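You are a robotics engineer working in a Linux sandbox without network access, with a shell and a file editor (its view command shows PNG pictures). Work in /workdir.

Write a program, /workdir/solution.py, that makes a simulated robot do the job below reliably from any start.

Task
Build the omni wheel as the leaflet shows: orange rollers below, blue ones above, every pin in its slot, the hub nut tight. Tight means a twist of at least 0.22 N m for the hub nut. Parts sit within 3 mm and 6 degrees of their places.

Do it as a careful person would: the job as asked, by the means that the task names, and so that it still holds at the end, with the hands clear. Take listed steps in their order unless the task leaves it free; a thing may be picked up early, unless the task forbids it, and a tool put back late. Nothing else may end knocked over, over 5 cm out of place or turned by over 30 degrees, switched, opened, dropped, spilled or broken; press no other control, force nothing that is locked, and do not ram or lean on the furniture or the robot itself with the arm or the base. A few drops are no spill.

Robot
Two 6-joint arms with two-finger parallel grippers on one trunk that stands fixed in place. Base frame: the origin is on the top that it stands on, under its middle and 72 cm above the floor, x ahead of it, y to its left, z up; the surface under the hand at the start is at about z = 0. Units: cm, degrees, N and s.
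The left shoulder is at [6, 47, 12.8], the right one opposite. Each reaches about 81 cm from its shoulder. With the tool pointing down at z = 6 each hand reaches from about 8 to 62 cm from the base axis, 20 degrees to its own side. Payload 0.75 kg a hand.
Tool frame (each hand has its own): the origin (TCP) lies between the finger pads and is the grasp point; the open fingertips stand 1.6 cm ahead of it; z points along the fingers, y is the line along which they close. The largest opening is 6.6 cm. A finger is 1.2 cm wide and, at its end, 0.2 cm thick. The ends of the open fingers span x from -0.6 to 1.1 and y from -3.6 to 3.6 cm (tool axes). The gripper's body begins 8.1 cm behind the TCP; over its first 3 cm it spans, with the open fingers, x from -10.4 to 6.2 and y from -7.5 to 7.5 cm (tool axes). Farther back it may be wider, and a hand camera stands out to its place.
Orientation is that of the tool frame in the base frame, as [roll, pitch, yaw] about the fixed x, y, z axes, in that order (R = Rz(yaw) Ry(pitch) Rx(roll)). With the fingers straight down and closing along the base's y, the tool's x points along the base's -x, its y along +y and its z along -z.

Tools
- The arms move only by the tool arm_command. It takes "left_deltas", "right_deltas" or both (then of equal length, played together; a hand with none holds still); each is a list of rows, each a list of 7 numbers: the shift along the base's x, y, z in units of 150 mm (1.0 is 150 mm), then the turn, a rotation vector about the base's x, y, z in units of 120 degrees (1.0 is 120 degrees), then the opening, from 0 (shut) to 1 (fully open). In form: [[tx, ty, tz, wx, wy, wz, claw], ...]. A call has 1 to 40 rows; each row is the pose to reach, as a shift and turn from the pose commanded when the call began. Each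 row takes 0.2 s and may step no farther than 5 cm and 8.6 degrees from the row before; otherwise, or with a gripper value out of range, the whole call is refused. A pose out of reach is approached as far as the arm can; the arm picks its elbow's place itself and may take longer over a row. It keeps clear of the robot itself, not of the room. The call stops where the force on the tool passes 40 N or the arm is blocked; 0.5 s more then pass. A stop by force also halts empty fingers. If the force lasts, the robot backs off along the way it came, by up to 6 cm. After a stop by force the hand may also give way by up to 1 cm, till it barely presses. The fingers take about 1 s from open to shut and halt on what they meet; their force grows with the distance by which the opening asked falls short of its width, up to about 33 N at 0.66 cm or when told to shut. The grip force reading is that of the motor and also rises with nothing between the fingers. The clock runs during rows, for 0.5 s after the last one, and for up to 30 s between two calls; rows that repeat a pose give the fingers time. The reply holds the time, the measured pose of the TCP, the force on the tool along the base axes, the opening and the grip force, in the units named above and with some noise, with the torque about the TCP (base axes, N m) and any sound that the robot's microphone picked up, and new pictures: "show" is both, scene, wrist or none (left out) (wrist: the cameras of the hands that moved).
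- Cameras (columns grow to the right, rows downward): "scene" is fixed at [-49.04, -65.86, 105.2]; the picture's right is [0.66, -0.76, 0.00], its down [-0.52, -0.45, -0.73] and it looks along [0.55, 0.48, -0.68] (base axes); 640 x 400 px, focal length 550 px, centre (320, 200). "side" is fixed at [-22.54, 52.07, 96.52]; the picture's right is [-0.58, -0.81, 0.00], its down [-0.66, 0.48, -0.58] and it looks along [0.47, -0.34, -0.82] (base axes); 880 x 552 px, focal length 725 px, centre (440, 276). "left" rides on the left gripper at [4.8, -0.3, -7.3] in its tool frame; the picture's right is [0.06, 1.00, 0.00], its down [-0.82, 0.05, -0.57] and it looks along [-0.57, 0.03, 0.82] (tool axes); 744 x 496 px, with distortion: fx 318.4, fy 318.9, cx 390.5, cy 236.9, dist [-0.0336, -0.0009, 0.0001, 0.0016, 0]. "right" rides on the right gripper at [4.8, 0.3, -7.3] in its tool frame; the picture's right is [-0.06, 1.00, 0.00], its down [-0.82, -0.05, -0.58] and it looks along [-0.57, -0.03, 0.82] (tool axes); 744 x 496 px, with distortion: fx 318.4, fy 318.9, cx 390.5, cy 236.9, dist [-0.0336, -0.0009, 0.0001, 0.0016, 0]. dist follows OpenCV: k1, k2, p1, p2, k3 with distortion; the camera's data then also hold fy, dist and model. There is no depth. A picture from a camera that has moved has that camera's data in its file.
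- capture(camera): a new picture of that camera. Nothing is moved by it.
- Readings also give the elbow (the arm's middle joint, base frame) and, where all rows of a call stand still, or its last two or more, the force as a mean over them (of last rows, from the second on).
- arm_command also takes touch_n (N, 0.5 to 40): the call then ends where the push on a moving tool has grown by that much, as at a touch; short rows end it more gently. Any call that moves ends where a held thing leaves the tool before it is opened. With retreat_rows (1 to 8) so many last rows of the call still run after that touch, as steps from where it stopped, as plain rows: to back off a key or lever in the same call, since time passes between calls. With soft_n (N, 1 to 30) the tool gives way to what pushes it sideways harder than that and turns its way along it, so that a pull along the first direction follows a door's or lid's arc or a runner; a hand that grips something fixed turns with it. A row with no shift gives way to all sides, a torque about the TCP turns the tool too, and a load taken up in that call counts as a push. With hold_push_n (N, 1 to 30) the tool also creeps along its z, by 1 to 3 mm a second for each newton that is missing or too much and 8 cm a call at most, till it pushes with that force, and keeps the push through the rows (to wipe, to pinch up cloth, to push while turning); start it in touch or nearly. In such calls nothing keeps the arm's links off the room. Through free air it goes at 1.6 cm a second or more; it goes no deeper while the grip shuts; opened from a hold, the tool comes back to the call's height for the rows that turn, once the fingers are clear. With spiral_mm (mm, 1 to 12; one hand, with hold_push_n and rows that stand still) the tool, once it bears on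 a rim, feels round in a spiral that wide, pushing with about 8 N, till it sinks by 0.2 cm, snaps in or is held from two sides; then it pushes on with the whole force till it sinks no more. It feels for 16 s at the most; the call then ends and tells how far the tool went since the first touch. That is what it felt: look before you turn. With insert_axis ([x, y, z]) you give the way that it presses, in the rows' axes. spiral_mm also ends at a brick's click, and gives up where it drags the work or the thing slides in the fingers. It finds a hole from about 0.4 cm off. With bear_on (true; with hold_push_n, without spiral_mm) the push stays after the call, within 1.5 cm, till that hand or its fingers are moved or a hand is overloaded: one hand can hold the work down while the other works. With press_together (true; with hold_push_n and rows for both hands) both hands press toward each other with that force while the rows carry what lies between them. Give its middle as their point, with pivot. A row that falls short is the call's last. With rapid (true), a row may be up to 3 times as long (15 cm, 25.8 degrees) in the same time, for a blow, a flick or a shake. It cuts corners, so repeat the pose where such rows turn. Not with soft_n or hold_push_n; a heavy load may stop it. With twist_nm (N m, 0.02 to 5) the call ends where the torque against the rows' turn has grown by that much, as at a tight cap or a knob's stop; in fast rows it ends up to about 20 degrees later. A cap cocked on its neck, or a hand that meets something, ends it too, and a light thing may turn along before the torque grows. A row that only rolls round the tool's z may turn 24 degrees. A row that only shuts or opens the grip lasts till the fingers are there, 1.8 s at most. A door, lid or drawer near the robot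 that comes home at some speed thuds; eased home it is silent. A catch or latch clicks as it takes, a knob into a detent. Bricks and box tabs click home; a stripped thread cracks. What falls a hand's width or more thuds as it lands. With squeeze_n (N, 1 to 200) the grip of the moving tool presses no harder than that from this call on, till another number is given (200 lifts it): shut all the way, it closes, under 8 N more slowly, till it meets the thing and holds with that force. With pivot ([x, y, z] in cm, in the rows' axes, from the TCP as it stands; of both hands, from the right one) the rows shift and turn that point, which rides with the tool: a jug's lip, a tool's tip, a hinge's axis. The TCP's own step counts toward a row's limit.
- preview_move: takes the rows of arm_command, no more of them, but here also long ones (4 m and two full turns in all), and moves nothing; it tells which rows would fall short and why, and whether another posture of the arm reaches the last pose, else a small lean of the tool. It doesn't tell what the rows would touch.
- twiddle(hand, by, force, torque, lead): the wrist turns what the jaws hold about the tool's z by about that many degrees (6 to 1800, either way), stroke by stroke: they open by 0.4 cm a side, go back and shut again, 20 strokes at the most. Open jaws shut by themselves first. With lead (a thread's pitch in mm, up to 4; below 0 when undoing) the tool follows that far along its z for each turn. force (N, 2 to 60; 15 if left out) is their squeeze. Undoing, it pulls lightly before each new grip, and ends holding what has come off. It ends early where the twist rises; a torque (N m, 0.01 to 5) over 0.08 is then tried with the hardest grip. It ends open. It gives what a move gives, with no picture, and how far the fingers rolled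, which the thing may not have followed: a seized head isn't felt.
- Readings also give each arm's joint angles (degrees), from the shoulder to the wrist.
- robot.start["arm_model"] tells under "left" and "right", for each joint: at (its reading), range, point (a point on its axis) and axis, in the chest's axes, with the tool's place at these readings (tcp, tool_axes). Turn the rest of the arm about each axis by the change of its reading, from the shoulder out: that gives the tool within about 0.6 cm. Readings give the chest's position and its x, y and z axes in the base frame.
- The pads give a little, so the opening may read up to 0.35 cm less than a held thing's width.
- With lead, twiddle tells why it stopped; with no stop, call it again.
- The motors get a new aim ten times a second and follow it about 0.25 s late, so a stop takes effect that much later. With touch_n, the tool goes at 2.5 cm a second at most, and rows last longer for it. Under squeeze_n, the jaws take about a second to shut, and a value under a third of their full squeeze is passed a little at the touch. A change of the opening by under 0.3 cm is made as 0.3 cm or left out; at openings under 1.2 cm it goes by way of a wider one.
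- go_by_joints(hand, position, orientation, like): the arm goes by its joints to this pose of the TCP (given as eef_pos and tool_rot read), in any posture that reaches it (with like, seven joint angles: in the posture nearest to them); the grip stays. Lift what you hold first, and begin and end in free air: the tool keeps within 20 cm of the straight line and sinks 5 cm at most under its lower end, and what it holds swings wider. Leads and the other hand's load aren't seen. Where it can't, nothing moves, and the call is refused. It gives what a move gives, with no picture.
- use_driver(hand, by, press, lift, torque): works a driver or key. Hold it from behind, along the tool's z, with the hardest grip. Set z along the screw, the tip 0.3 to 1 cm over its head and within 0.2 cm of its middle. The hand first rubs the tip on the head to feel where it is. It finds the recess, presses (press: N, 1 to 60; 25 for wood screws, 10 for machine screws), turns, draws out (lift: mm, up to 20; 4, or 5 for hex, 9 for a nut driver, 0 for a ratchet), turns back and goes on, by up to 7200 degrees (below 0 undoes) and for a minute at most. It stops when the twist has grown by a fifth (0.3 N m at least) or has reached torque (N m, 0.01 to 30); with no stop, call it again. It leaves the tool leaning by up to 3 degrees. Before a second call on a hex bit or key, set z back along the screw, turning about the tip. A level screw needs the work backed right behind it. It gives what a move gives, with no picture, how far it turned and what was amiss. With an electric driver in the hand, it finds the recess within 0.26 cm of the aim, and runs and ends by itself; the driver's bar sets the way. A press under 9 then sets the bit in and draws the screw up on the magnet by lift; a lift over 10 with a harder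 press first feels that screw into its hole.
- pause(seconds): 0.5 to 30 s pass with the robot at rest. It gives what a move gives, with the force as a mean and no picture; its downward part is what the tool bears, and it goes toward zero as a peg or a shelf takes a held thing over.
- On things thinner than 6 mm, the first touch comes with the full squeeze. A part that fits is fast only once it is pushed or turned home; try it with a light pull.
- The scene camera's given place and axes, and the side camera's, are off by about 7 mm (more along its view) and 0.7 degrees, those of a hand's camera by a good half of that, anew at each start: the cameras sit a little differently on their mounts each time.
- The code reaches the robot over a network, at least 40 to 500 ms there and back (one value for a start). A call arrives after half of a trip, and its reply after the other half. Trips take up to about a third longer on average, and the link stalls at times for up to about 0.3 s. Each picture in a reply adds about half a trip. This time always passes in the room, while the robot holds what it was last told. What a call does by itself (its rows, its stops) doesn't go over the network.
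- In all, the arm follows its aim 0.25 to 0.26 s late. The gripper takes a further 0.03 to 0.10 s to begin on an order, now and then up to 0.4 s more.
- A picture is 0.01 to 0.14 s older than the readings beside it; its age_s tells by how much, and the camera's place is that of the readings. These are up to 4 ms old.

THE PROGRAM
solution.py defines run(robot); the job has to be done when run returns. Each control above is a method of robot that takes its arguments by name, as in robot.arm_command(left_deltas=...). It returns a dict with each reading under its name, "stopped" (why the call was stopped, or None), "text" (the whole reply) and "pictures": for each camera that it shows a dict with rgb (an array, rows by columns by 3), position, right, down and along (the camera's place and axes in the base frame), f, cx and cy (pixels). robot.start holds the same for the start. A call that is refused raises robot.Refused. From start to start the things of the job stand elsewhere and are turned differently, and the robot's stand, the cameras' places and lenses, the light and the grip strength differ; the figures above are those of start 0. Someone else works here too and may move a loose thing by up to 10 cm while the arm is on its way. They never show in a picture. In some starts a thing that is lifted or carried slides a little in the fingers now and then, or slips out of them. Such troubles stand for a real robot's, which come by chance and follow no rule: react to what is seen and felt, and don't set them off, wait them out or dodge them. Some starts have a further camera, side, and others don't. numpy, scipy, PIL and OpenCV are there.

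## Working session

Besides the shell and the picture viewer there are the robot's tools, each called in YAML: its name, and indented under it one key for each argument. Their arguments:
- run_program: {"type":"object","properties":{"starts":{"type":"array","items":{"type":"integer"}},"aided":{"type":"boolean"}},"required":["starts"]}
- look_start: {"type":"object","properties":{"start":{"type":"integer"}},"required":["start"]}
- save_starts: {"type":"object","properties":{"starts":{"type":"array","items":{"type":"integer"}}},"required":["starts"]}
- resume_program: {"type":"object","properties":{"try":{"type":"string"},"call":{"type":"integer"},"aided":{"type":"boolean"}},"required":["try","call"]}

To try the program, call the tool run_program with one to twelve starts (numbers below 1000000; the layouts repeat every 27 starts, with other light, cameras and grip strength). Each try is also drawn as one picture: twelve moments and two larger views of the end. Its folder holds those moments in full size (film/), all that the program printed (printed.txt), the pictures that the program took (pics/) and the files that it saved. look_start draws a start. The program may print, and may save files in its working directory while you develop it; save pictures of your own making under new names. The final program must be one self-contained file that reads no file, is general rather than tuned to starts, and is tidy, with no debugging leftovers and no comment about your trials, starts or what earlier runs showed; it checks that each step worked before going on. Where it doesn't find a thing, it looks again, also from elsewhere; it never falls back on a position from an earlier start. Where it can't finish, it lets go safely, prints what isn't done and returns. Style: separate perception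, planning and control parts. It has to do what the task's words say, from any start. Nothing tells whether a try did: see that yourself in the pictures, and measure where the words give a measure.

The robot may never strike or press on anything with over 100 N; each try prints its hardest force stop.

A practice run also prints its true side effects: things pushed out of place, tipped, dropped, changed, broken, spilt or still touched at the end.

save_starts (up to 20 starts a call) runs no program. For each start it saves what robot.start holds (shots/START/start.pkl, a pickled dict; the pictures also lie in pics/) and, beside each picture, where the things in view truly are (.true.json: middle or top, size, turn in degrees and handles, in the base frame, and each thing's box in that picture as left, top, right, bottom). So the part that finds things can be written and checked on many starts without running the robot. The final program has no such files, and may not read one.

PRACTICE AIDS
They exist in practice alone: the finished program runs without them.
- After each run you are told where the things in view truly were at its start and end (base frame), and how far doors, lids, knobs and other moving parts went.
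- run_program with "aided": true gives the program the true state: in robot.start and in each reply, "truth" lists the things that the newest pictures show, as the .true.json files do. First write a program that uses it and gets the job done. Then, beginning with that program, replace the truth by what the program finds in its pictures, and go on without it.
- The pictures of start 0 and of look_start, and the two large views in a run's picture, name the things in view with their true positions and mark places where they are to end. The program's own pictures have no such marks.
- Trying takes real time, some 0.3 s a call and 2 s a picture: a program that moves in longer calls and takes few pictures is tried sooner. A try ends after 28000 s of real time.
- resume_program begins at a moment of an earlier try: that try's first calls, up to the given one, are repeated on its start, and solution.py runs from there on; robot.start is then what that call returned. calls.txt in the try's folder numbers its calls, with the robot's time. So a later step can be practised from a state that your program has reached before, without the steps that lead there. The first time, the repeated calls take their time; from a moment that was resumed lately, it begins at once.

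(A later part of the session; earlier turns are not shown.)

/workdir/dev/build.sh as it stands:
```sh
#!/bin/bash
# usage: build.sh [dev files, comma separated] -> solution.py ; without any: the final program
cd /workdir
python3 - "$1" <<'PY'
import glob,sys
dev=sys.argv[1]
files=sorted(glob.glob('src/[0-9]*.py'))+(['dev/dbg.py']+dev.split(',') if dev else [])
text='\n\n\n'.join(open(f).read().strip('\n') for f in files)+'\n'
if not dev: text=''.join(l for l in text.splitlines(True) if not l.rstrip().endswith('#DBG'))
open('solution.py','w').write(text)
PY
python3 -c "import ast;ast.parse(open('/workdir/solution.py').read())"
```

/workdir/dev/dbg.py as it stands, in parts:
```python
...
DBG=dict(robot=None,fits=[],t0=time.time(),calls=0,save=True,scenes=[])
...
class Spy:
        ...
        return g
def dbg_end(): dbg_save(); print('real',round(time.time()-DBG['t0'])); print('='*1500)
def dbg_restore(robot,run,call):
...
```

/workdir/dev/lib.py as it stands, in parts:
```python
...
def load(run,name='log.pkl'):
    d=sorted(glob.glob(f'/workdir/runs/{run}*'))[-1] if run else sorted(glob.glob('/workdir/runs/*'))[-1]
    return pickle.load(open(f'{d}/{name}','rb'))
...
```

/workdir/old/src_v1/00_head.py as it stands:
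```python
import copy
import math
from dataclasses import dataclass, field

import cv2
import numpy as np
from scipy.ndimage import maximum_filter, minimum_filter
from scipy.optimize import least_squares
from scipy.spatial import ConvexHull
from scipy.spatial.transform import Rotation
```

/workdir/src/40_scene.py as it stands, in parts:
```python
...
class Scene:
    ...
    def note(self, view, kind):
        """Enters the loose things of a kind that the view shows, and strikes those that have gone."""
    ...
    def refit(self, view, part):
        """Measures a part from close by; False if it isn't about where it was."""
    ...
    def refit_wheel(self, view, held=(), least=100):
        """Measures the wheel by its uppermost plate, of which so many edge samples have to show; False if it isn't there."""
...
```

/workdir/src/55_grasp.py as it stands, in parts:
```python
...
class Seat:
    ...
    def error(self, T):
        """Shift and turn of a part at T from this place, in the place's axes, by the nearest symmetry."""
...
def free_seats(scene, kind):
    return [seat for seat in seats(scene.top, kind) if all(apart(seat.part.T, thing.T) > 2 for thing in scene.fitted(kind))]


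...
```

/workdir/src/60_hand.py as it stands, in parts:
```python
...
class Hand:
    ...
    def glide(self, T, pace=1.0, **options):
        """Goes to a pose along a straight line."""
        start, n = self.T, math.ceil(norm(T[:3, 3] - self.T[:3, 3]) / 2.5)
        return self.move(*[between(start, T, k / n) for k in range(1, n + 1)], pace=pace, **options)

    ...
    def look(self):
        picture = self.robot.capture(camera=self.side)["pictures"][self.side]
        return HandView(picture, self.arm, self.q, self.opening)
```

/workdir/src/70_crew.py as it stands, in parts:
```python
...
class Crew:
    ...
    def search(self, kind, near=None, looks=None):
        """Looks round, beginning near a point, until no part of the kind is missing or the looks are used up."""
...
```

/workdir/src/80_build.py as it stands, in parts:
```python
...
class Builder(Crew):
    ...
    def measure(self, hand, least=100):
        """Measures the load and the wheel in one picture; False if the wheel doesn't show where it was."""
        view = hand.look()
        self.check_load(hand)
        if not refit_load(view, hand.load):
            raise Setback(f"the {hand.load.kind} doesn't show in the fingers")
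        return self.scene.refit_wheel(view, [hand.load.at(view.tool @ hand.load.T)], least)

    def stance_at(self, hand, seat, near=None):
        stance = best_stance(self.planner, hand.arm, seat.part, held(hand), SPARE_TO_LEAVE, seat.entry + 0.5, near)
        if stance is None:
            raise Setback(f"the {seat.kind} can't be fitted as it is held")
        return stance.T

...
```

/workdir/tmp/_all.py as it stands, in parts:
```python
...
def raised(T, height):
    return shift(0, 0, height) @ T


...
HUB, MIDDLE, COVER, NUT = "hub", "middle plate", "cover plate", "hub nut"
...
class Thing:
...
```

run_program:
  starts: [19,21]

```text
start 19: the program ran to its end; ended at 74 s after 31 calls; force stops 0; side effects: none; picture: runs/016_start19/film.png
truly, at the start (base frame, cm): wheel hub middle [30.5, -0.2, 4.0], turned -87.0 degrees; middle plate middle [31.3, 39.9, 2.2], turned 134.0 degrees; cover plate middle [27.5, -38.0, 1.1], turned 152.0 degrees; roller middle [14.5, -2.7, 1.1], turned -82.0 degrees; roller middle [21.7, 16.6, 1.3], turned 41.0 degrees; roller middle [44.5, -4.4, 1.1], turned -7.0 degrees; roller middle [54.3, 27.7, 1.1], turned 90.0 degrees; roller middle [17.7, 25.9, 1.1], turned 56.0 degrees; roller middle [43.1, 16.1, 1.1], turned 43.0 degrees; roller middle [45.6, 1.0, 1.1], turned 37.0 degrees; roller middle [15.4, 5.7, 1.1], turned 177.0 degrees; roller middle [44.9, 9.0, 1.1], turned 175.0 degrees; roller middle [49.0, -25.7, 1.1], turned -115.0 degrees; roller middle [46.3, -38.2, 1.1], turned 160.0 degrees; roller middle [15.6, -9.6, 1.1], turned 126.0 degrees; hub nut middle [58.1, -24.6, 0.8], turned -172.0 degrees
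truly, at the end (base frame, cm): wheel hub middle [30.5, -0.2, 4.0], turned -87.0 degrees; middle plate middle [31.3, 39.9, 2.2], turned 134.0 degrees; cover plate middle [27.5, -38.0, 1.1], turned 152.0 degrees; roller middle [14.5, -2.7, 1.1], turned -82.0 degrees; roller middle [21.7, 16.6, 1.3], turned 41.0 degrees; roller middle [44.5, -4.4, 1.1], turned -7.0 degrees; roller middle [54.3, 27.7, 1.1], turned 90.0 degrees; roller middle [17.7, 25.9, 1.1], turned 56.0 degrees; roller middle [43.1, 16.1, 1.1], turned 43.0 degrees; roller middle [45.6, 1.0, 1.1], turned 37.0 degrees; roller middle [15.4, 5.7, 1.1], turned 177.0 degrees; roller middle [44.9, 9.0, 1.1], turned 175.0 degrees; roller middle [49.0, -25.7, 1.1], turned -115.0 degrees; roller middle [46.3, -38.2, 1.1], turned 160.0 degrees; roller middle [15.6, -9.6, 1.1], turned 126.0 degrees; hub nut middle [58.1, -24.6, 0.8], turned -172.0 degrees
[2 5]   go left 1 True [17.87 25.38 32.11] miss [ 0.26 -0.2  -0.32] None
[31 74] calibration [('l', 'h', 1.0), ('r', 'c', 4.4), ('r', 'h', 1.1), ('r', 'c', 1.5), ('r', 'h', 0.4), ('r', 'h', 0.8), ('r', 'h', 0.4), ('r', 'h', 0.5), ('l', 'h', 1.7), ('l', 'h', 1.2), ('l', 'h', 1.7), ('l', 'c', 0.5), ('l', 'h', 0.5)]
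GAVE UP there is no clear way
real 75
============================================================================================================================================================================================================================================================================================================================================================================================================================================================================================================================================================================================================================================================================================================================================================================================================================================================================================================================================================================================================================================================================================================================================================================================================================================================================================================================================================================================================================================================================================================================================================

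start 21: the program ran to its end; ended at 694 s after 334 calls; force stops 0; side effects: omni nut is still touched; picture: runs/016_start21/film.png
truly, at the start (base frame, cm): wheel hub middle [31.8, -4.6, 4.0], turned -94.0 degrees; middle plate middle [38.3, 40.4, 2.2], turned 115.0 degrees; cover plate middle [25.7, -47.1, 1.1], turned -100.0 degrees; roller middle [12.0, -2.8, 1.1], turned 120.0 degrees; roller middle [46.9, -4.0, 1.1], turned -170.0 degrees; roller middle [47.5, 10.1, 1.1], turned -112.0 degrees; roller middle [12.8, 25.5, 1.1], turned 22.0 degrees; roller middle [6.4, 8.3, 1.1], turned -176.0 degrees; roller middle [41.6, 28.0, 1.1], turned 88.0 degrees; roller middle [12.5, -13.3, 1.1], turned -53.0 degrees; roller middle [20.0, -20.2, 1.1], turned -79.0 degrees; roller middle [47.6, -25.9, 1.1], turned -79.0 degrees; roller middle [53.6, -50.3, 1.1], turned 31.0 degrees; roller middle [46.5, -9.9, 1.1], turned -170.0 degrees; roller middle [40.6, -33.7, 1.1], turned 174.0 degrees; hub nut middle [46.3, -18.0, 0.8], turned 9.0 degrees
truly, at the end (base frame, cm): wheel hub middle [32.2, -4.5, 4.0], turned -92.0 degrees; middle plate middle [32.2, -4.4, 3.9], turned 88.0 degrees; cover plate middle [32.2, -4.4, 5.3], turned -92.0 degrees; roller middle [32.0, -9.6, 1.5], turned 179.0 degrees; roller middle [36.6, -7.2, 1.5], turned -122.0 degrees; roller middle [27.8, -1.7, 1.5], turned -123.0 degrees; roller middle [32.4, 0.6, 1.5], turned -2.0 degrees; roller middle [27.6, -6.9, 1.5], turned -62.0 degrees; roller middle [36.7, -2.1, 1.5], turned 118.0 degrees; roller middle [34.6, -8.9, 4.0], turned 28.0 degrees; roller middle [29.8, 0.1, 4.0], turned -152.0 degrees; roller middle [37.3, -4.6, 4.0], turned -92.0 degrees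; roller middle [27.1, -4.2, 4.0], turned 88.0 degrees; roller middle [35.0, -0.1, 4.0], turned 149.0 degrees; roller middle [29.5, -8.8, 4.0], turned 148.0 degrees; hub nut middle [32.2, -4.5, 9.3], turned 7.0 degrees
ver error [-0.05 -0.01  3.96 -0.22  0.75 -0.07] tilt 0.58
[320 671]   gate 0.93 0 [ 0.01  0.    0.43 -0.09 -0.1   0.02]
[321 672]   gate 0.0 0 [ 0.03  0.01 -0.01  0.01 -0.43 -0.12]
[324 676]    #159 refit cover  sup 0.77 n 410 moved [-0.01  0.01  0.02 -0.2   0.35 -0.09]
[324 676]   RESULT True [-0.01  0.01  0.02 -0.2   0.35 -0.09]
[324 676] BEFORE NUT
[326 680]    #160 refit hub nu sup 0.63 n 166 moved [ 0.09 -0.03 -0.04  0.05 -0.06  0.15]
[328 685]   at grip [-0.03  0.02 -0.17 -0.15 -0.15  0.25] tilt 0.1
[329 686]   gripped 3.84 32.9
[332 691]    #161 load hub nu sup 0.55 n 159 moved [ 0.01  0.02 -0.13  0.97  0.94 -0.  ]
[332 691]    #162 wheel cover  sup 0.69 n 310 moved [ 0.03 -0.03  0.03 -0.22 -0.07 -0.05]
[334 694]    #163 load hub nu sup 0.57 n 157 moved [ 0.05  0.01 -0.06 -0.58  0.15  0.  ]
[334 694]    #164 wheel cover  sup 0.71 n 316 moved [-0.    0.02 -0.03  0.06  0.41  0.05]
[334 694]   hover error [-0.02 -0.04  1.95 -0.42 -0.49  0.  ] tilt 1.43
[334 694] HOVERING
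real 526
============================================================================================================================================================================================================================================================================================================================================================================================================================================================================================================================================================================================================================================================================================================================================================================================================================================================================================================================================================================================================================================================================================================================================================================================================================================================================================================================================================================================================================================================================================================================================================
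```

```bash
cd /workdir; cat > dev/brief.sh <<'E'
#!/bin/bash
# compact story of a run
python3 - "$@" <<'PY'
import sys,glob,re
for run in sys.argv[1:]:
  for d in sorted(glob.glob(f'/workdir/runs/{run}*')):
    out=[];cur=''
    for l in open(d+'/printed.txt'):
        l=l.rstrip()
        m=re.match(r'\[(\d+) (\d+)\] CARRY (\w+) \w+ \[(.*?)\] (\w+) lean (\S+) cost (\S+) (\w*)',l)
        if m:
            out.append(cur); p=[round(float(x)) for x in m[4].split()[:2]]
            cur=f"{m[1]}:{m[3][:3]}{p}{m[5][0]} c{float(m[7]):.0f}{'' if m[8]=='seat' else ' relay'} "
        elif 'hover error' in l: cur+='h'
        elif 'down error' in l: cur+='d'
        elif ' gate ' in l: cur+='g'
        elif 'RESULT' in l: cur+='+' if 'True' in l else '?'
        elif ' search ' in l: cur+='s'
        elif '  go ' in l: cur+='~'
        elif re.search('SETBACK|STOPPED|GAVE|Error|NUT|HOVER|^real|scene|refind|[Nn]ot done|[Dd]one',l): cur+=' <'+l[:110]+'> '
    print(d.split('/')[-1],' | '.join(out+[cur]))
PY
E
chmod +x dev/brief.sh; dev/brief.sh 016
```

```text
016_start19 ~ <GAVE UP there is no clear way>  <real 75> 
016_start21  <[31 79] scene {'hub': 1, 'mid': 1, 'cov': 1, 'ora': 6, 'blu': 6, 'rac': 4, 'lea': 1}>  | 31:ora[48, 10]l c2 hd+ | 51:ora[47, -4]r c3 hd+ | 69:ora[13, 25]l c2 hd+ | 85:ora[42, 28]l c3 ~hd+ | 100:ora[12, -3]r c8 hdhdhhd+ | 134:ora[7, 8]l c16 hd+ | 152:mid[39, 40]l c2 ~++++++~hhgg+ | 179:blu[53, -51]r c1 hdhhdhhd+ | 215:blu[13, -13]r c1 hd+ | 232:blu[20, -20]r c1 hd+ | 247:blu[47, -26]r c1 hhd+ | 269:blu[47, -10]r c4 hd+ | 286:blu[40, -34]r c5 hd+ | 304:cov[25, -47]r c2 ++++++hgg+ <[324 676] BEFORE NUT> h <[334 694] HOVERING>  <real 526> 
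```

```bash
cd /workdir && sed -i "s/print('='\*1500)/print('='*DBG.get('pad',1500))/" dev/dbg.py && tail -3 runs/016_start21/calls.txt | cut -c1-200; cat > dev/x_nut.py <<'E'
def run(robot):
    robot=Spy(robot); DBG['pad']=0
    try:
        crew=dbg_restore(robot,'016_start21',334); sc=crew.scene; hand=crew.hands[1]; seat=free_seats(sc,NUT)[0]; s=hand.side
        T=crew.stance_at(hand,seat,hand.T)
        def rep(tag):
            r=hand.reply; print(tag,'err',seat.error(hand.T@hand.load.T)[:5],'spin %.0f'%hand.q[5],'F',np.array(r[s+'_ft_force']),'M',np.array(r[s+'_wrist_torque']),'open',r[s+'_opening'])
        rep('hover')
        hand.glide(raised(T,0.8),0.5); rep('down'); crew.measure(hand); rep('seen')
        for k in range(2):
            r=robot.twiddle(hand=s,by=360,lead=1.5); hand.note(r); print('\n'.join(l for l in r['text'].split('\n') if not l.startswith(('left_','right_','chest'))))
            rep('twiddled'); v=hand.look(); nut=Thing(NUT,hand.T@hand.load.T); sc.refit_wheel(v,[nut]); sc.refit(v,nut); print('nut',seat.error(nut.T)[:5])
    finally: dbg_end()
E
dev/build.sh dev/x_nut.py
```

```text
332 691.0 s capture
333 694.0 s arm_command
334 694.2 s capture
```

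resume_program:
  try: "016_start21"
  call: 334

```text
start 21: the program ran to its end; ended at 818 s after 6 calls; force stops 0; side effects: none; picture: runs/017_start21/film.png
truly, at the start (base frame, cm): wheel hub middle [31.8, -4.6, 4.0], turned -94.0 degrees; middle plate middle [38.3, 40.4, 2.2], turned 115.0 degrees; cover plate middle [25.7, -47.1, 1.1], turned -100.0 degrees; roller middle [12.0, -2.8, 1.1], turned 120.0 degrees; roller middle [46.9, -4.0, 1.1], turned -170.0 degrees; roller middle [47.5, 10.1, 1.1], turned -112.0 degrees; roller middle [12.8, 25.5, 1.1], turned 22.0 degrees; roller middle [6.4, 8.3, 1.1], turned -176.0 degrees; roller middle [41.6, 28.0, 1.1], turned 88.0 degrees; roller middle [12.5, -13.3, 1.1], turned -53.0 degrees; roller middle [20.0, -20.2, 1.1], turned -79.0 degrees; roller middle [47.6, -25.9, 1.1], turned -79.0 degrees; roller middle [53.6, -50.3, 1.1], turned 31.0 degrees; roller middle [46.5, -9.9, 1.1], turned -170.0 degrees; roller middle [40.6, -33.7, 1.1], turned 174.0 degrees; hub nut middle [46.3, -18.0, 0.8], turned 9.0 degrees
truly, at the end (base frame, cm): wheel hub middle [32.3, -4.2, 4.0], turned -137.0 degrees; middle plate middle [32.3, -4.2, 3.9], turned 41.0 degrees; cover plate middle [32.3, -4.2, 5.3], turned -140.0 degrees; roller middle [28.4, -7.7, 1.5], turned 133.0 degrees; roller middle [33.4, -9.3, 1.5], turned -167.0 degrees; roller middle [31.2, 0.8, 1.5], turned -168.0 degrees; roller middle [36.1, -0.8, 1.5], turned -47.0 degrees; roller middle [27.4, -2.7, 1.5], turned -108.0 degrees; roller middle [37.2, -5.8, 1.5], turned 72.0 degrees; roller middle [30.6, -9.1, 4.0], turned -20.0 degrees; roller middle [34.0, 0.6, 4.0], turned 161.0 degrees; roller middle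 [35.6, -8.1, 4.0], turned -139.0 degrees; roller middle [29.0, -0.3, 4.0], turned 41.0 degrees; roller middle [37.3, -3.3, 4.0], turned 101.0 degrees; roller middle [27.2, -5.2, 4.0], turned 100.0 degrees; hub nut middle [32.3, -4.2, 7.9], turned 17.0 degrees
hover err [-0.03 -0.03  1.96 -0.41 -0.5 ] spin -11 F [1.3 1.2 0.1] M [-0.09  0.    0.  ] open 3.84
down err [-0.03 -0.    1.13 -0.07  0.04] spin -11 F [ -6.4 -10.4  -2.9] M [ 0.26 -0.03 -0.02] open 3.84
[336 696]    #0 load hub nu sup 0.63 n 159 moved [ 0.03 -0.02 -0.03 -0.33 -0.34  0.  ]
[336 696]    #1 wheel cover  sup 0.70 n 316 moved [-0.03  0.02 -0.01 -0.03  0.35  0.06]
seen err [ 0.01 -0.01  1.11 -0.03 -0.78] spin -11 F [ -6.4 -10.4  -2.9] M [ 0.26 -0.03 -0.02] open 3.84
time_s: 736.6
fingers rolled: 360.0
strokes: 5
twiddled err [-0.01 -0.06  0.57  0.31 -1.06] spin -14 F [-1.6 -1.1 -0.5] M [ 0.07 -0.08  0.  ] open 5.92
[338 737]    #2 wheel cover  sup 0.22 n 323 moved [-0.11  0.03 -0.28  1.06  0.59 -2.43]
[338 737]    #3 refit hub nu sup 0.59 n 167 moved [-0.11  0.09  0.11  0.81  1.43  0.  ]
nut [-0.15 -0.08  0.68 -0.2   0.5 ]
time_s: 817.9
fingers rolled: 360.0
strokes: 6
twiddled err [ 0.36  0.01 -0.49  2.45 -1.45] spin 77 F [-1.8 -2.5  1.9] M [0.08 0.01 0.  ] open 6.56
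[340 818]    #4 wheel cover  sup 0.22 n 383 moved [ 0.17  0.16 -0.01 -0.03 -0.43 -1.2 ]
[340 818]    #5 refit hub nu sup 0.41 n 98 moved [-0.21  0.02  0.22 -0.35 -6.88 -0.06]
nut [ 0.36  0.01 -0.49  2.45 -1.45]
real 564
```

```bash
cd /workdir && ls && wc -l src/*.py dev/*.py && cat src/00_head.py src/10_geometry.py src/15_arm.py src/20_shapes.py
```

```text
dev
old
pics
runs
shots
solution.py
src
start0
tmp
    14 src/00_head.py
    88 src/10_geometry.py
    70 src/15_arm.py
   248 src/20_shapes.py
   172 src/30_vision.py
    98 src/32_find.py
    78 src/35_calib.py
   134 src/40_scene.py
    90 src/50_plan.py
   205 src/55_grasp.py
   142 src/60_hand.py
   187 src/70_crew.py
   185 src/80_build.py
    35 dev/base0.py
    43 dev/dbg.py
    27 dev/kin0.py
    56 dev/lib.py
    47 dev/meas.py
    42 dev/mfit.py
    11 dev/mont.py
    20 dev/syn.py
    18 dev/t1.py
    31 dev/t10.py
     8 dev/t11.py
    28 dev/t12.py
    18 dev/t13.py
    21 dev/t14.py
     7 dev/t15.py
     8 dev/t16.py
    22 dev/t17.py
    18 dev/t18.py
    25 dev/t19.py
    36 dev/t2.py
    25 dev/t20.py
    10 dev/t21.py
    13 dev/t22.py
    12 dev/t23.py
    12 dev/t24.py
    11 dev/t25.py
    11 dev/t26.py
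    21 dev/t27.py
    29 dev/t28.py
    13 dev/t29.py
    29 dev/t3.py
    11 dev/t30.py
    21 dev/t31.py
    13 dev/t32.py
    12 dev/t33.py
    11 dev/t4.py
    20 dev/t5.py
    38 dev/t6.py
    19 dev/t7.py
    14 dev/t8.py
    37 dev/t9.py
    34 dev/x_cal.py
    45 dev/x_ctl.py
    39 dev/x_fric.py
    13 dev/x_nut.py
    18 dev/x_parts.py
    25 dev/x_prev.py
    12 dev/x_roll.py
     6 dev/x_survey.py
    26 dev/x_zig.py
  2832 total
import copy
import functools
import itertools
import math
from dataclasses import dataclass, replace

import cv2
import numpy as np
from scipy.ndimage import binary_fill_holes, maximum_filter, minimum_filter
from scipy.optimize import least_squares, linear_sum_assignment
from scipy.spatial import ConvexHull
from scipy.spatial.transform import Rotation


# ============================================================================
# Geometry: poses are 4 x 4 matrices, lengths cm, angles degrees
# ============================================================================

def turn(axis, angle):
    """Pose that turns by the angle about 'x', 'y' or 'z'."""
    c, s = math.cos(math.radians(angle)), math.sin(math.radians(angle))
    i, j = {"x": (1, 2), "y": (2, 0), "z": (0, 1)}[axis]
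    T = np.eye(4)
    T[i, i], T[i, j], T[j, i], T[j, j] = c, -s, s, c
    return T


def shift(x, y=None, z=None):
    T = np.eye(4)
    T[:3, 3] = x if y is None else (x, y, z)
    return T


def pose(rotation, position):
    T = np.eye(4)
    T[:3, :3], T[:3, 3] = rotation, position
    return T


def inv(T):
    return pose(T[:3, :3].T, -T[:3, :3].T @ T[:3, 3])


def apply(T, points):
    return np.asarray(points, float) @ T[:3, :3].T + T[:3, 3]


def rotvec(R):
    return Rotation.from_matrix(R[:3, :3]).as_rotvec(degrees=True)


def from_vector(v):
    """Pose from a shift and a rotation vector."""
    return pose(Rotation.from_rotvec(v[3:], degrees=True).as_matrix(), v[:3])


def to_vector(T):
    return np.r_[T[:3, 3], rotvec(T)]


def unit(v):
    return v / np.maximum(np.linalg.norm(v, axis=-1, keepdims=True), 1e-9)


def norm(v):
    return float(np.linalg.norm(v))


def wrap(angle, period=360.0):
    return (angle + period / 2) % period - period / 2


def heading(v):
    return math.degrees(math.atan2(v[1], v[0]))


def tilt(T):
    """Angle between a pose's z and the vertical."""
    return math.degrees(math.acos(min(1.0, abs(T[2, 2]))))


def level(T):
    """The pose with its z set upright."""
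    return shift(T[:3, 3]) @ turn("z", heading(T[:3, 0]))


def between(A, B, share):
    """The pose that share of the straight way from A to B."""
    return pose(A[:3, :3] @ Rotation.from_rotvec(share * rotvec(inv(A) @ B), degrees=True).as_matrix(),
                A[:3, 3] + share * (B[:3, 3] - A[:3, 3]))


def raised(T, height):
    return shift(0, 0, height) @ T


def apart(A, B):
    """Horizontal distance between two poses."""
    return norm(A[:2, 3] - B[:2, 3])


DOWN = turn("y", 180)
# ============================================================================
# The arm: joints are pan, lift, bend, roll, flex and spin, from the shoulder out
# ============================================================================

UPPER_ARM, ELBOW_OFFSET, FOREARM, HAND_LENGTH = 30.0, 5.94, 30.0, 20.0
FULL_OPENING = 6.6
JOINT_AXES = "zyyzyz"
LINKS = (np.eye(4), np.eye(4), shift(ELBOW_OFFSET, 0, UPPER_ARM), shift(0, 0, FOREARM), np.eye(4), np.eye(4))
JOINT_LOW = np.array([-165, -95, 20, -80, 12, -168])
JOINT_HIGH = np.array([165, 64, 168, 80, 121, 168])


def chain(root, q):
    """Frames of the six joints and of the tool; root is the shoulder's pose."""
    frames, T = [], root
    for link, axis, angle in zip(LINKS, JOINT_AXES, q):
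        T = T @ link @ turn(axis, angle)
        frames.append(T)
    return frames + [T @ shift(0, 0, HAND_LENGTH)]


def joints_for(root, T):
    """Joint angles (elbow up) for a tool pose, or None if it is out of reach."""
    T = inv(root) @ T
    x, y, z = T[:3, 3] - HAND_LENGTH * T[:3, 2]
    upper = math.hypot(UPPER_ARM, ELBOW_OFFSET)
    cosine = (x * x + y * y + z * z - upper ** 2 - FOREARM ** 2) / (2 * upper * FOREARM)
    if abs(cosine) >= 1:
        return None
    knee, kink = math.acos(cosine), math.atan2(ELBOW_OFFSET, UPPER_ARM)
    lift = math.atan2(math.hypot(x, y), z) - math.atan2(FOREARM * math.sin(knee), upper + FOREARM * cosine) - kink
    pan, lift, bend = np.degrees([math.atan2(y, x), lift, knee + kink])
    M = (turn("z", pan) @ turn("y", lift + bend)).T[:3, :3] @ T[:3, :3]
    wrist = math.atan2(M[1, 2], M[0, 2]), math.acos(np.clip(M[2, 2], -1, 1)), math.atan2(M[2, 1], -M[2, 0])
    return np.r_[pan, lift, bend, np.degrees(wrist)]


def jacobian(frames):
    """Shift (cm) and turn (degrees) of the tool per degree of each joint."""
    axes = np.array([F[:3, "xyz".index(a)] for F, a in zip(frames, JOINT_AXES)])
    levers = frames[6][:3, 3] - np.array([F[:3, 3] for F in frames[:6]])
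    return np.vstack([np.radians(np.cross(axes, levers)).T, axes.T])


class Arm:
    """Where an arm's tool and camera truly are at given joint readings."""

    # How far off the shoulder's pose, the joints' zeros and the camera's mount may be.
    DOUBT = np.r_[0.4, 0.4, 0.2, 0.3, 0.3, 0.05, 2.0, 0.8, 0.8, 3.0, 2.0, 2.5, 0.4, 0.4, 0.4, 0.5, 0.5, 0.5]

    def __init__(self, side, shoulder, mount):
        self.side, self.shoulder = side, np.array(shoulder)
        self.given_root, self.given_mount = shift(shoulder), mount
        self.correct(np.zeros(18))

    def correct(self, errors):
        self.errors, self.zeros = errors, errors[6:12]
        self.root = self.given_root @ from_vector(errors[:6])
        self.mount = self.given_mount @ from_vector(errors[12:])

    def tool(self, q):
        return chain(self.root, q + self.zeros)[6]

    def joints(self, T):
        """Readings at which the tool has this pose, or None if it can't."""
        q = joints_for(self.root, T)
        if q is None:
            return None
        q = q - self.zeros
        return q if (q > JOINT_LOW).all() and (q < JOINT_HIGH).all() else None
# ============================================================================
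# Shapes of things: edges to look for, and convex solids that hide and obstruct
# ============================================================================

def ring(radius, z, sides=6, phase=0.0):
    a = np.radians(phase + 360.0 * np.arange(sides) / sides)
    return np.c_[radius * np.cos(a), radius * np.sin(a), np.full(sides, float(z))]


def hexagon(across_flats, z, phase=30):
    return ring(across_flats / math.sqrt(3), z, 6, phase)


def rectangle(x0, x1, y0, y1, z):
    return np.array([(x0, y0, z), (x1, y0, z), (x1, y1, z), (x0, y1, z)], float)


def at_height(outline, z):
    return np.c_[np.asarray(outline, float)[:, :2], np.full(len(outline), float(z))]


def outline_of_round(profile, eye, spacing):
    """The two lines along which a body of revolution turns away from the eye."""
    z, r = profile.T
    slope = np.diff(r) / np.diff(z)
    cosine = (r[:-1] + slope * (eye[2] - z[:-1])) / max(math.hypot(eye[0], eye[1]), 1e-6)
    knots = np.c_[np.repeat(profile, 2, 0)[1:-1], np.repeat(np.arccos(np.clip(cosine, -1, 1)), 2)]
    flat = (np.abs(cosine) >= 1).repeat(2)
    knots = knots[~(flat & np.r_[True, flat[:-1]] & np.r_[flat[1:], True])]
    if len(knots) < 2:
        return []
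    way = np.r_[0, np.cumsum(np.linalg.norm(np.diff(knots, axis=0) * np.c_[np.ones((len(knots) - 1, 2)), knots[1:, 1]], axis=1))]
    z, r, a = (np.interp(np.linspace(0, way[-1], 2 + int(way[-1] / spacing)), way, values) for values in knots.T)
    facing = math.atan2(eye[1], eye[0])
    return [np.c_[r * np.cos(facing + side * a), r * np.sin(facing + side * a), z] for side in (-1, 1)]


class Shape:
    """Edge samples, round surfaces and convex solids in a thing's own frame."""

    def __init__(self, spacing=0.2, face=0.0):
        self.spacing = spacing
        self.face = face   # height of the flat face whose outline tells the thing best
        self.points, self.tangents, self.corners = np.zeros((0, 3)), np.zeros((0, 3)), np.zeros((0, 3))
        self.rounds, self.solids, self.radius = [], [], 0.0

    def add_line(self, corners, closed=False):
        corners = np.asarray(corners, float)
        ends = np.roll(corners, -1, 0) if closed else corners[1:]
        for a, b in zip(corners, ends):
            n = max(1, round(norm(b - a) / self.spacing))
            along = (np.arange(n)[:, None] + 0.5) / n
            self.points = np.vstack([self.points, a + along * (b - a)])
            self.tangents = np.vstack([self.tangents, np.tile(unit(b - a), (n, 1))])

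    def add_circle(self, radius, z, frame=np.eye(4)):
        sides = max(12, round(2 * math.pi * radius / self.spacing))
        self.add_line(apply(frame, ring(radius, z, sides)), closed=True)

    def add_solid(self, *corners):
        corners = np.vstack(corners)
        self.solids.append(np.unique(ConvexHull(corners).equations.round(5), axis=0))
        self.corners = np.vstack([self.corners, corners])
        self.radius = np.linalg.norm(self.corners, axis=1).max()

    def add_prism(self, *layers):
        """A convex solid through the given polygons, with all of its edges."""
        for layer in layers:
            self.add_line(layer, closed=True)
        for corners in zip(*layers):
            self.add_line(corners)
        self.add_solid(*layers)

    def add_round(self, profile, frame=np.eye(4)):
        """A convex body of revolution about the frame's z; the profile lists (z, radius)."""
        self.rounds.append((frame, np.asarray(profile, float)))
        self.add_solid(*[apply(frame, ring(radius, z, 12)) for z, radius in profile])

    def edges(self, eye):
        """Edge samples and outlines of the round bodies, as seen from a point."""
        points, tangents = [self.points], [self.tangents]
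        for frame, profile in self.rounds:
            for line in outline_of_round(profile, apply(inv(frame), eye), self.spacing):
                points.append(apply(frame, (line[1:] + line[:-1]) / 2))
                tangents.append(unit(np.diff(line, axis=0)) @ frame[:3, :3].T)
        return np.vstack(points), np.vstack(tangents)

    def hides(self, eye, points, grow=-0.03):
        """Which points lie behind (or in) the solids, grown by a margin."""
        rays = points - eye
        nearest = eye + rays * np.clip(-(rays @ eye) / (rays * rays).sum(1), 0, 1)[:, None]
        near = np.linalg.norm(nearest, axis=1) < self.radius + 0.2
        hidden = np.zeros(len(points), bool)
        for planes in self.solids if near.any() else ():
            rate = rays[near] @ planes[:, :3].T
            room = grow - (planes[:, :3] @ eye + planes[:, 3])
            t = room / np.where(np.abs(rate) < 1e-9, 1e-9, rate)
            enter = np.where(rate < 0, t, 0.0).max(1)
            leave = np.where(rate >= 0, t, 1.0).min(1)
            hidden[near] |= enter < np.minimum(leave, 1.0)
        return hidden

    def distances(self, points):
        """How far each point lies outside the solids, at least."""
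        planes = np.vstack(self.solids)
        firsts = np.cumsum([0] + [len(solid) for solid in self.solids[:-1]])
        return np.maximum.reduceat(points @ planes[:, :3].T + planes[:, 3], firsts, axis=1).min(1)


RIM_RADIUS, CORE_RADIUS, SLOT_RADIUS, HALF_GAP = 6.2, 2.42, 5.15, 1.9
HUB_TOP, MIDDLE_TOP, COVER_TOP, STUD_TOP = 1.5, 2.57, 2.1, 7.6
ROLLER_RADIUS, ROLLER_END, PIN_RADIUS, PIN_END, SLOT_DEPTH = 1.15, 1.791, 0.17, 2.37, 0.23
BOSS_WIDTH, RING_RADIUS, NUT_RADIUS, NUT_HEIGHT = 3.0, 2.3, 1.925, 1.6


def add_star(shape, z0, z1, phase, slotted):
    """Six spokes with wedge-shaped ends; the gaps between them point to phase + k * 60 degrees."""
    core, spoke, cos30 = CORE_RADIUS, 0.43, math.sqrt(0.75)
    mirror = turn("z", 30) @ np.diag([1, -1, 1, 1]) @ turn("z", -30)
    root, neck, tip = (core / 2 - spoke) / cos30, 2 * (HALF_GAP * cos30 + spoke), math.sqrt(RIM_RADIUS ** 2 - HALF_GAP ** 2)
    half = np.array([(core, root, 0), (neck, HALF_GAP, 0), (tip, HALF_GAP, 0)])
    outline = np.vstack([half, ring(RIM_RADIUS, 0, 60)[4:7], apply(mirror, half[::-1])])
    for k in range(6):
        T = turn("z", phase + 60 * k)
        low, high = apply(T, at_height(outline, z0)), apply(T, at_height(outline, z1))
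        shape.add_line(low)
        for z in (z0, z1):
            shape.add_line(apply(T, [(core, -root, z), (core, root, z)]))
        for i in (0, 1, 2, 6, 7, 8):
            shape.add_line([low[i], high[i]])
        if slotted:
            for part in (high[:2], high[2:7], high[7:]):
                shape.add_line(part)
            for M in (T, T @ mirror):
                for x0, x1 in ((neck, SLOT_RADIUS - 0.35), (SLOT_RADIUS + 0.35, tip)):
                    shape.add_line(apply(M, [(x0, HALF_GAP, z1 - 0.12), (x1, HALF_GAP, z1 - 0.12)]))
        else:
            shape.add_line(high)
        shape.add_solid(low[[0, 1, 7, 8]], high[[0, 1, 7, 8]], apply(T, [(0, 0, z0), (0, 0, z1)]))
        shape.add_solid(low[1:8], high[1:8] - (0, 0, 0.1 if slotted else 0))
    shape.add_solid(hexagon(2 * core, z0, phase + 30), hexagon(2 * core, z1, phase + 30))


def make_hub():
    s = Shape(face=HUB_TOP)
    add_star(s, 0, HUB_TOP, 0, True)
    s.add_prism(hexagon(1.8, HUB_TOP), hexagon(1.8, 5.3), hexagon(1.4, 5.6))
    s.add_round([(5.6, 0.5), (STUD_TOP - 0.1, 0.5)])
    s.add_circle(0.42, STUD_TOP)
    return s


def make_middle():
    s = Shape(face=MIDDLE_TOP)
    add_star(s, 0.03, 1.02, 0, False)
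    add_star(s, 1.02, MIDDLE_TOP, 30, True)
    s.add_solid(ring(CORE_RADIUS - 0.1, 0, 12), ring(CORE_RADIUS - 0.1, MIDDLE_TOP, 12))
    s.add_prism(hexagon(BOSS_WIDTH, MIDDLE_TOP), hexagon(BOSS_WIDTH, 4.05), hexagon(2.68, 4.3))
    s.add_line(hexagon(1.84, 4.3), closed=True)
    return s


def make_cover():
    s = Shape(face=1.02)
    add_star(s, 0.03, 1.02, 30, False)
    s.add_round([(1.02, RING_RADIUS), (COVER_TOP, RING_RADIUS)])
    s.add_circle(RING_RADIUS, COVER_TOP)
    s.add_line(hexagon(3.06, COVER_TOP), closed=True)
    return s


def make_roller():
    s = Shape(0.1)
    frame = turn("y", 90)
    half = [(0.4, 1.195), (0.8, 1.159), (1.2, 1.085), (1.677, 0.978), (1.79, 0.85), (ROLLER_END, PIN_RADIUS)]
    s.add_round([(-x, r) for x, r in half[::-1]] + [(0, 1.207)] + half, frame)
    pin = [(ROLLER_END, PIN_RADIUS), (PIN_END - 0.05, PIN_RADIUS), (PIN_END - 0.001, PIN_RADIUS - 0.05), (PIN_END, 0.01)]
    for end in (-1, 1):
        s.add_round(sorted((end * x, r) for x, r in pin), frame)
        s.add_circle(PIN_RADIUS, end * ROLLER_END, frame)
    return s


def make_nut():
    s = Shape(0.15)
    s.add_round([(0.05, NUT_RADIUS), (NUT_HEIGHT, NUT_RADIUS)])
    s.add_circle(2.0, 0.07)
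    s.add_circle(NUT_RADIUS, NUT_HEIGHT)
    s.add_circle(0.53, NUT_HEIGHT)
    return s


def make_rack():
    s = Shape(0.25, face=1.55)
    s.add_line(rectangle(-8, 8, -2.95, 2.95, 0.35), closed=True)
    s.add_solid(rectangle(-8, 8, -2.95, 2.95, 0), rectangle(-8, 8, -2.95, 2.95, 0.35))
    for y in (-2.55, 1.95):
        s.add_prism(rectangle(-8, 8, y, y + 0.6, 0.35), rectangle(-8, 8, y, y + 0.6, 1.55))
        for x in (-5.7, 0, 5.7):
            s.add_solid(*[rectangle(x - 0.8, x + 0.8, y, y + 0.6, z) for z in (1.55, 1.9)])
    return s


def make_leaflet():
    """The sheet in its own plane, from the middle of its lower edge, with its stand behind it."""
    s = Shape(0.6)
    sheet = rectangle(-21, 21, 0, 29.7, 0)
    s.add_line(sheet, closed=True)
    for x in np.linspace(-20.15, 20.15, 5):
        s.add_line([(x, 0.75, 0), (x, 27, 0)])
    for y in (0.75, 13.9, 27):
        s.add_line([(-20.15, y, 0), (20.15, y, 0)])
    s.add_circle(4.5, 0, shift(15.1, 6.5, 0))
    s.add_solid(sheet, rectangle(-21, 21, -0.6, 7, -13), rectangle(-21, 21, -0.6, 0, 0))
    return s


def make_fingers(opening):
    """Both fingers in the tool frame: their outlines as the hand's camera sees them, and their bulk."""
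    s = Shape(0.1)
    outline = np.array([(1.98, 1.91, -3.58), (0.86, 0.02, 1.62), (-0.16, 0.01, 1.61), (-2.05, 0.52, -3.58)])
    bulk = np.vstack([outline, [(0.86, 0.2, 1.62), (-0.16, 0.2, 1.62)], rectangle(-2.85, 2.65, 0.55, 3, -5.5)])
    for side in (-1, 1):
        s.add_line((outline + (0, opening / 2, 0)) * (1, side, 1))
        s.add_solid((bulk + (0, opening / 2, 0)) * (1, side, 1))
        s.add_solid(*[rectangle(-2.85, 2.65, side * (opening / 2 + 0.55), side * 7.5, z) for z in (-5, -8)])
    return s


HUB, MIDDLE, COVER, NUT = "hub", "middle plate", "cover plate", "hub nut"
ORANGE, BLUE, RACK, LEAFLET = "orange roller", "blue roller", "rack", "leaflet"
SHAPES = {HUB: make_hub(), MIDDLE: make_middle(), COVER: make_cover(), NUT: make_nut(),
          ORANGE: make_roller(), BLUE: make_roller(), RACK: make_rack(), LEAFLET: make_leaflet()}


@dataclass(eq=False)
class Thing:
    kind: str
    T: np.ndarray
    shape: Shape = None
    support: float = 0.0   # share of its expected edges that the last picture had
    count: int = 0         # number of its edge samples in that picture

    def __post_init__(self):
        self.shape = self.shape or SHAPES[self.kind]

    def at(self, T):
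        return replace(self, T=T)
```

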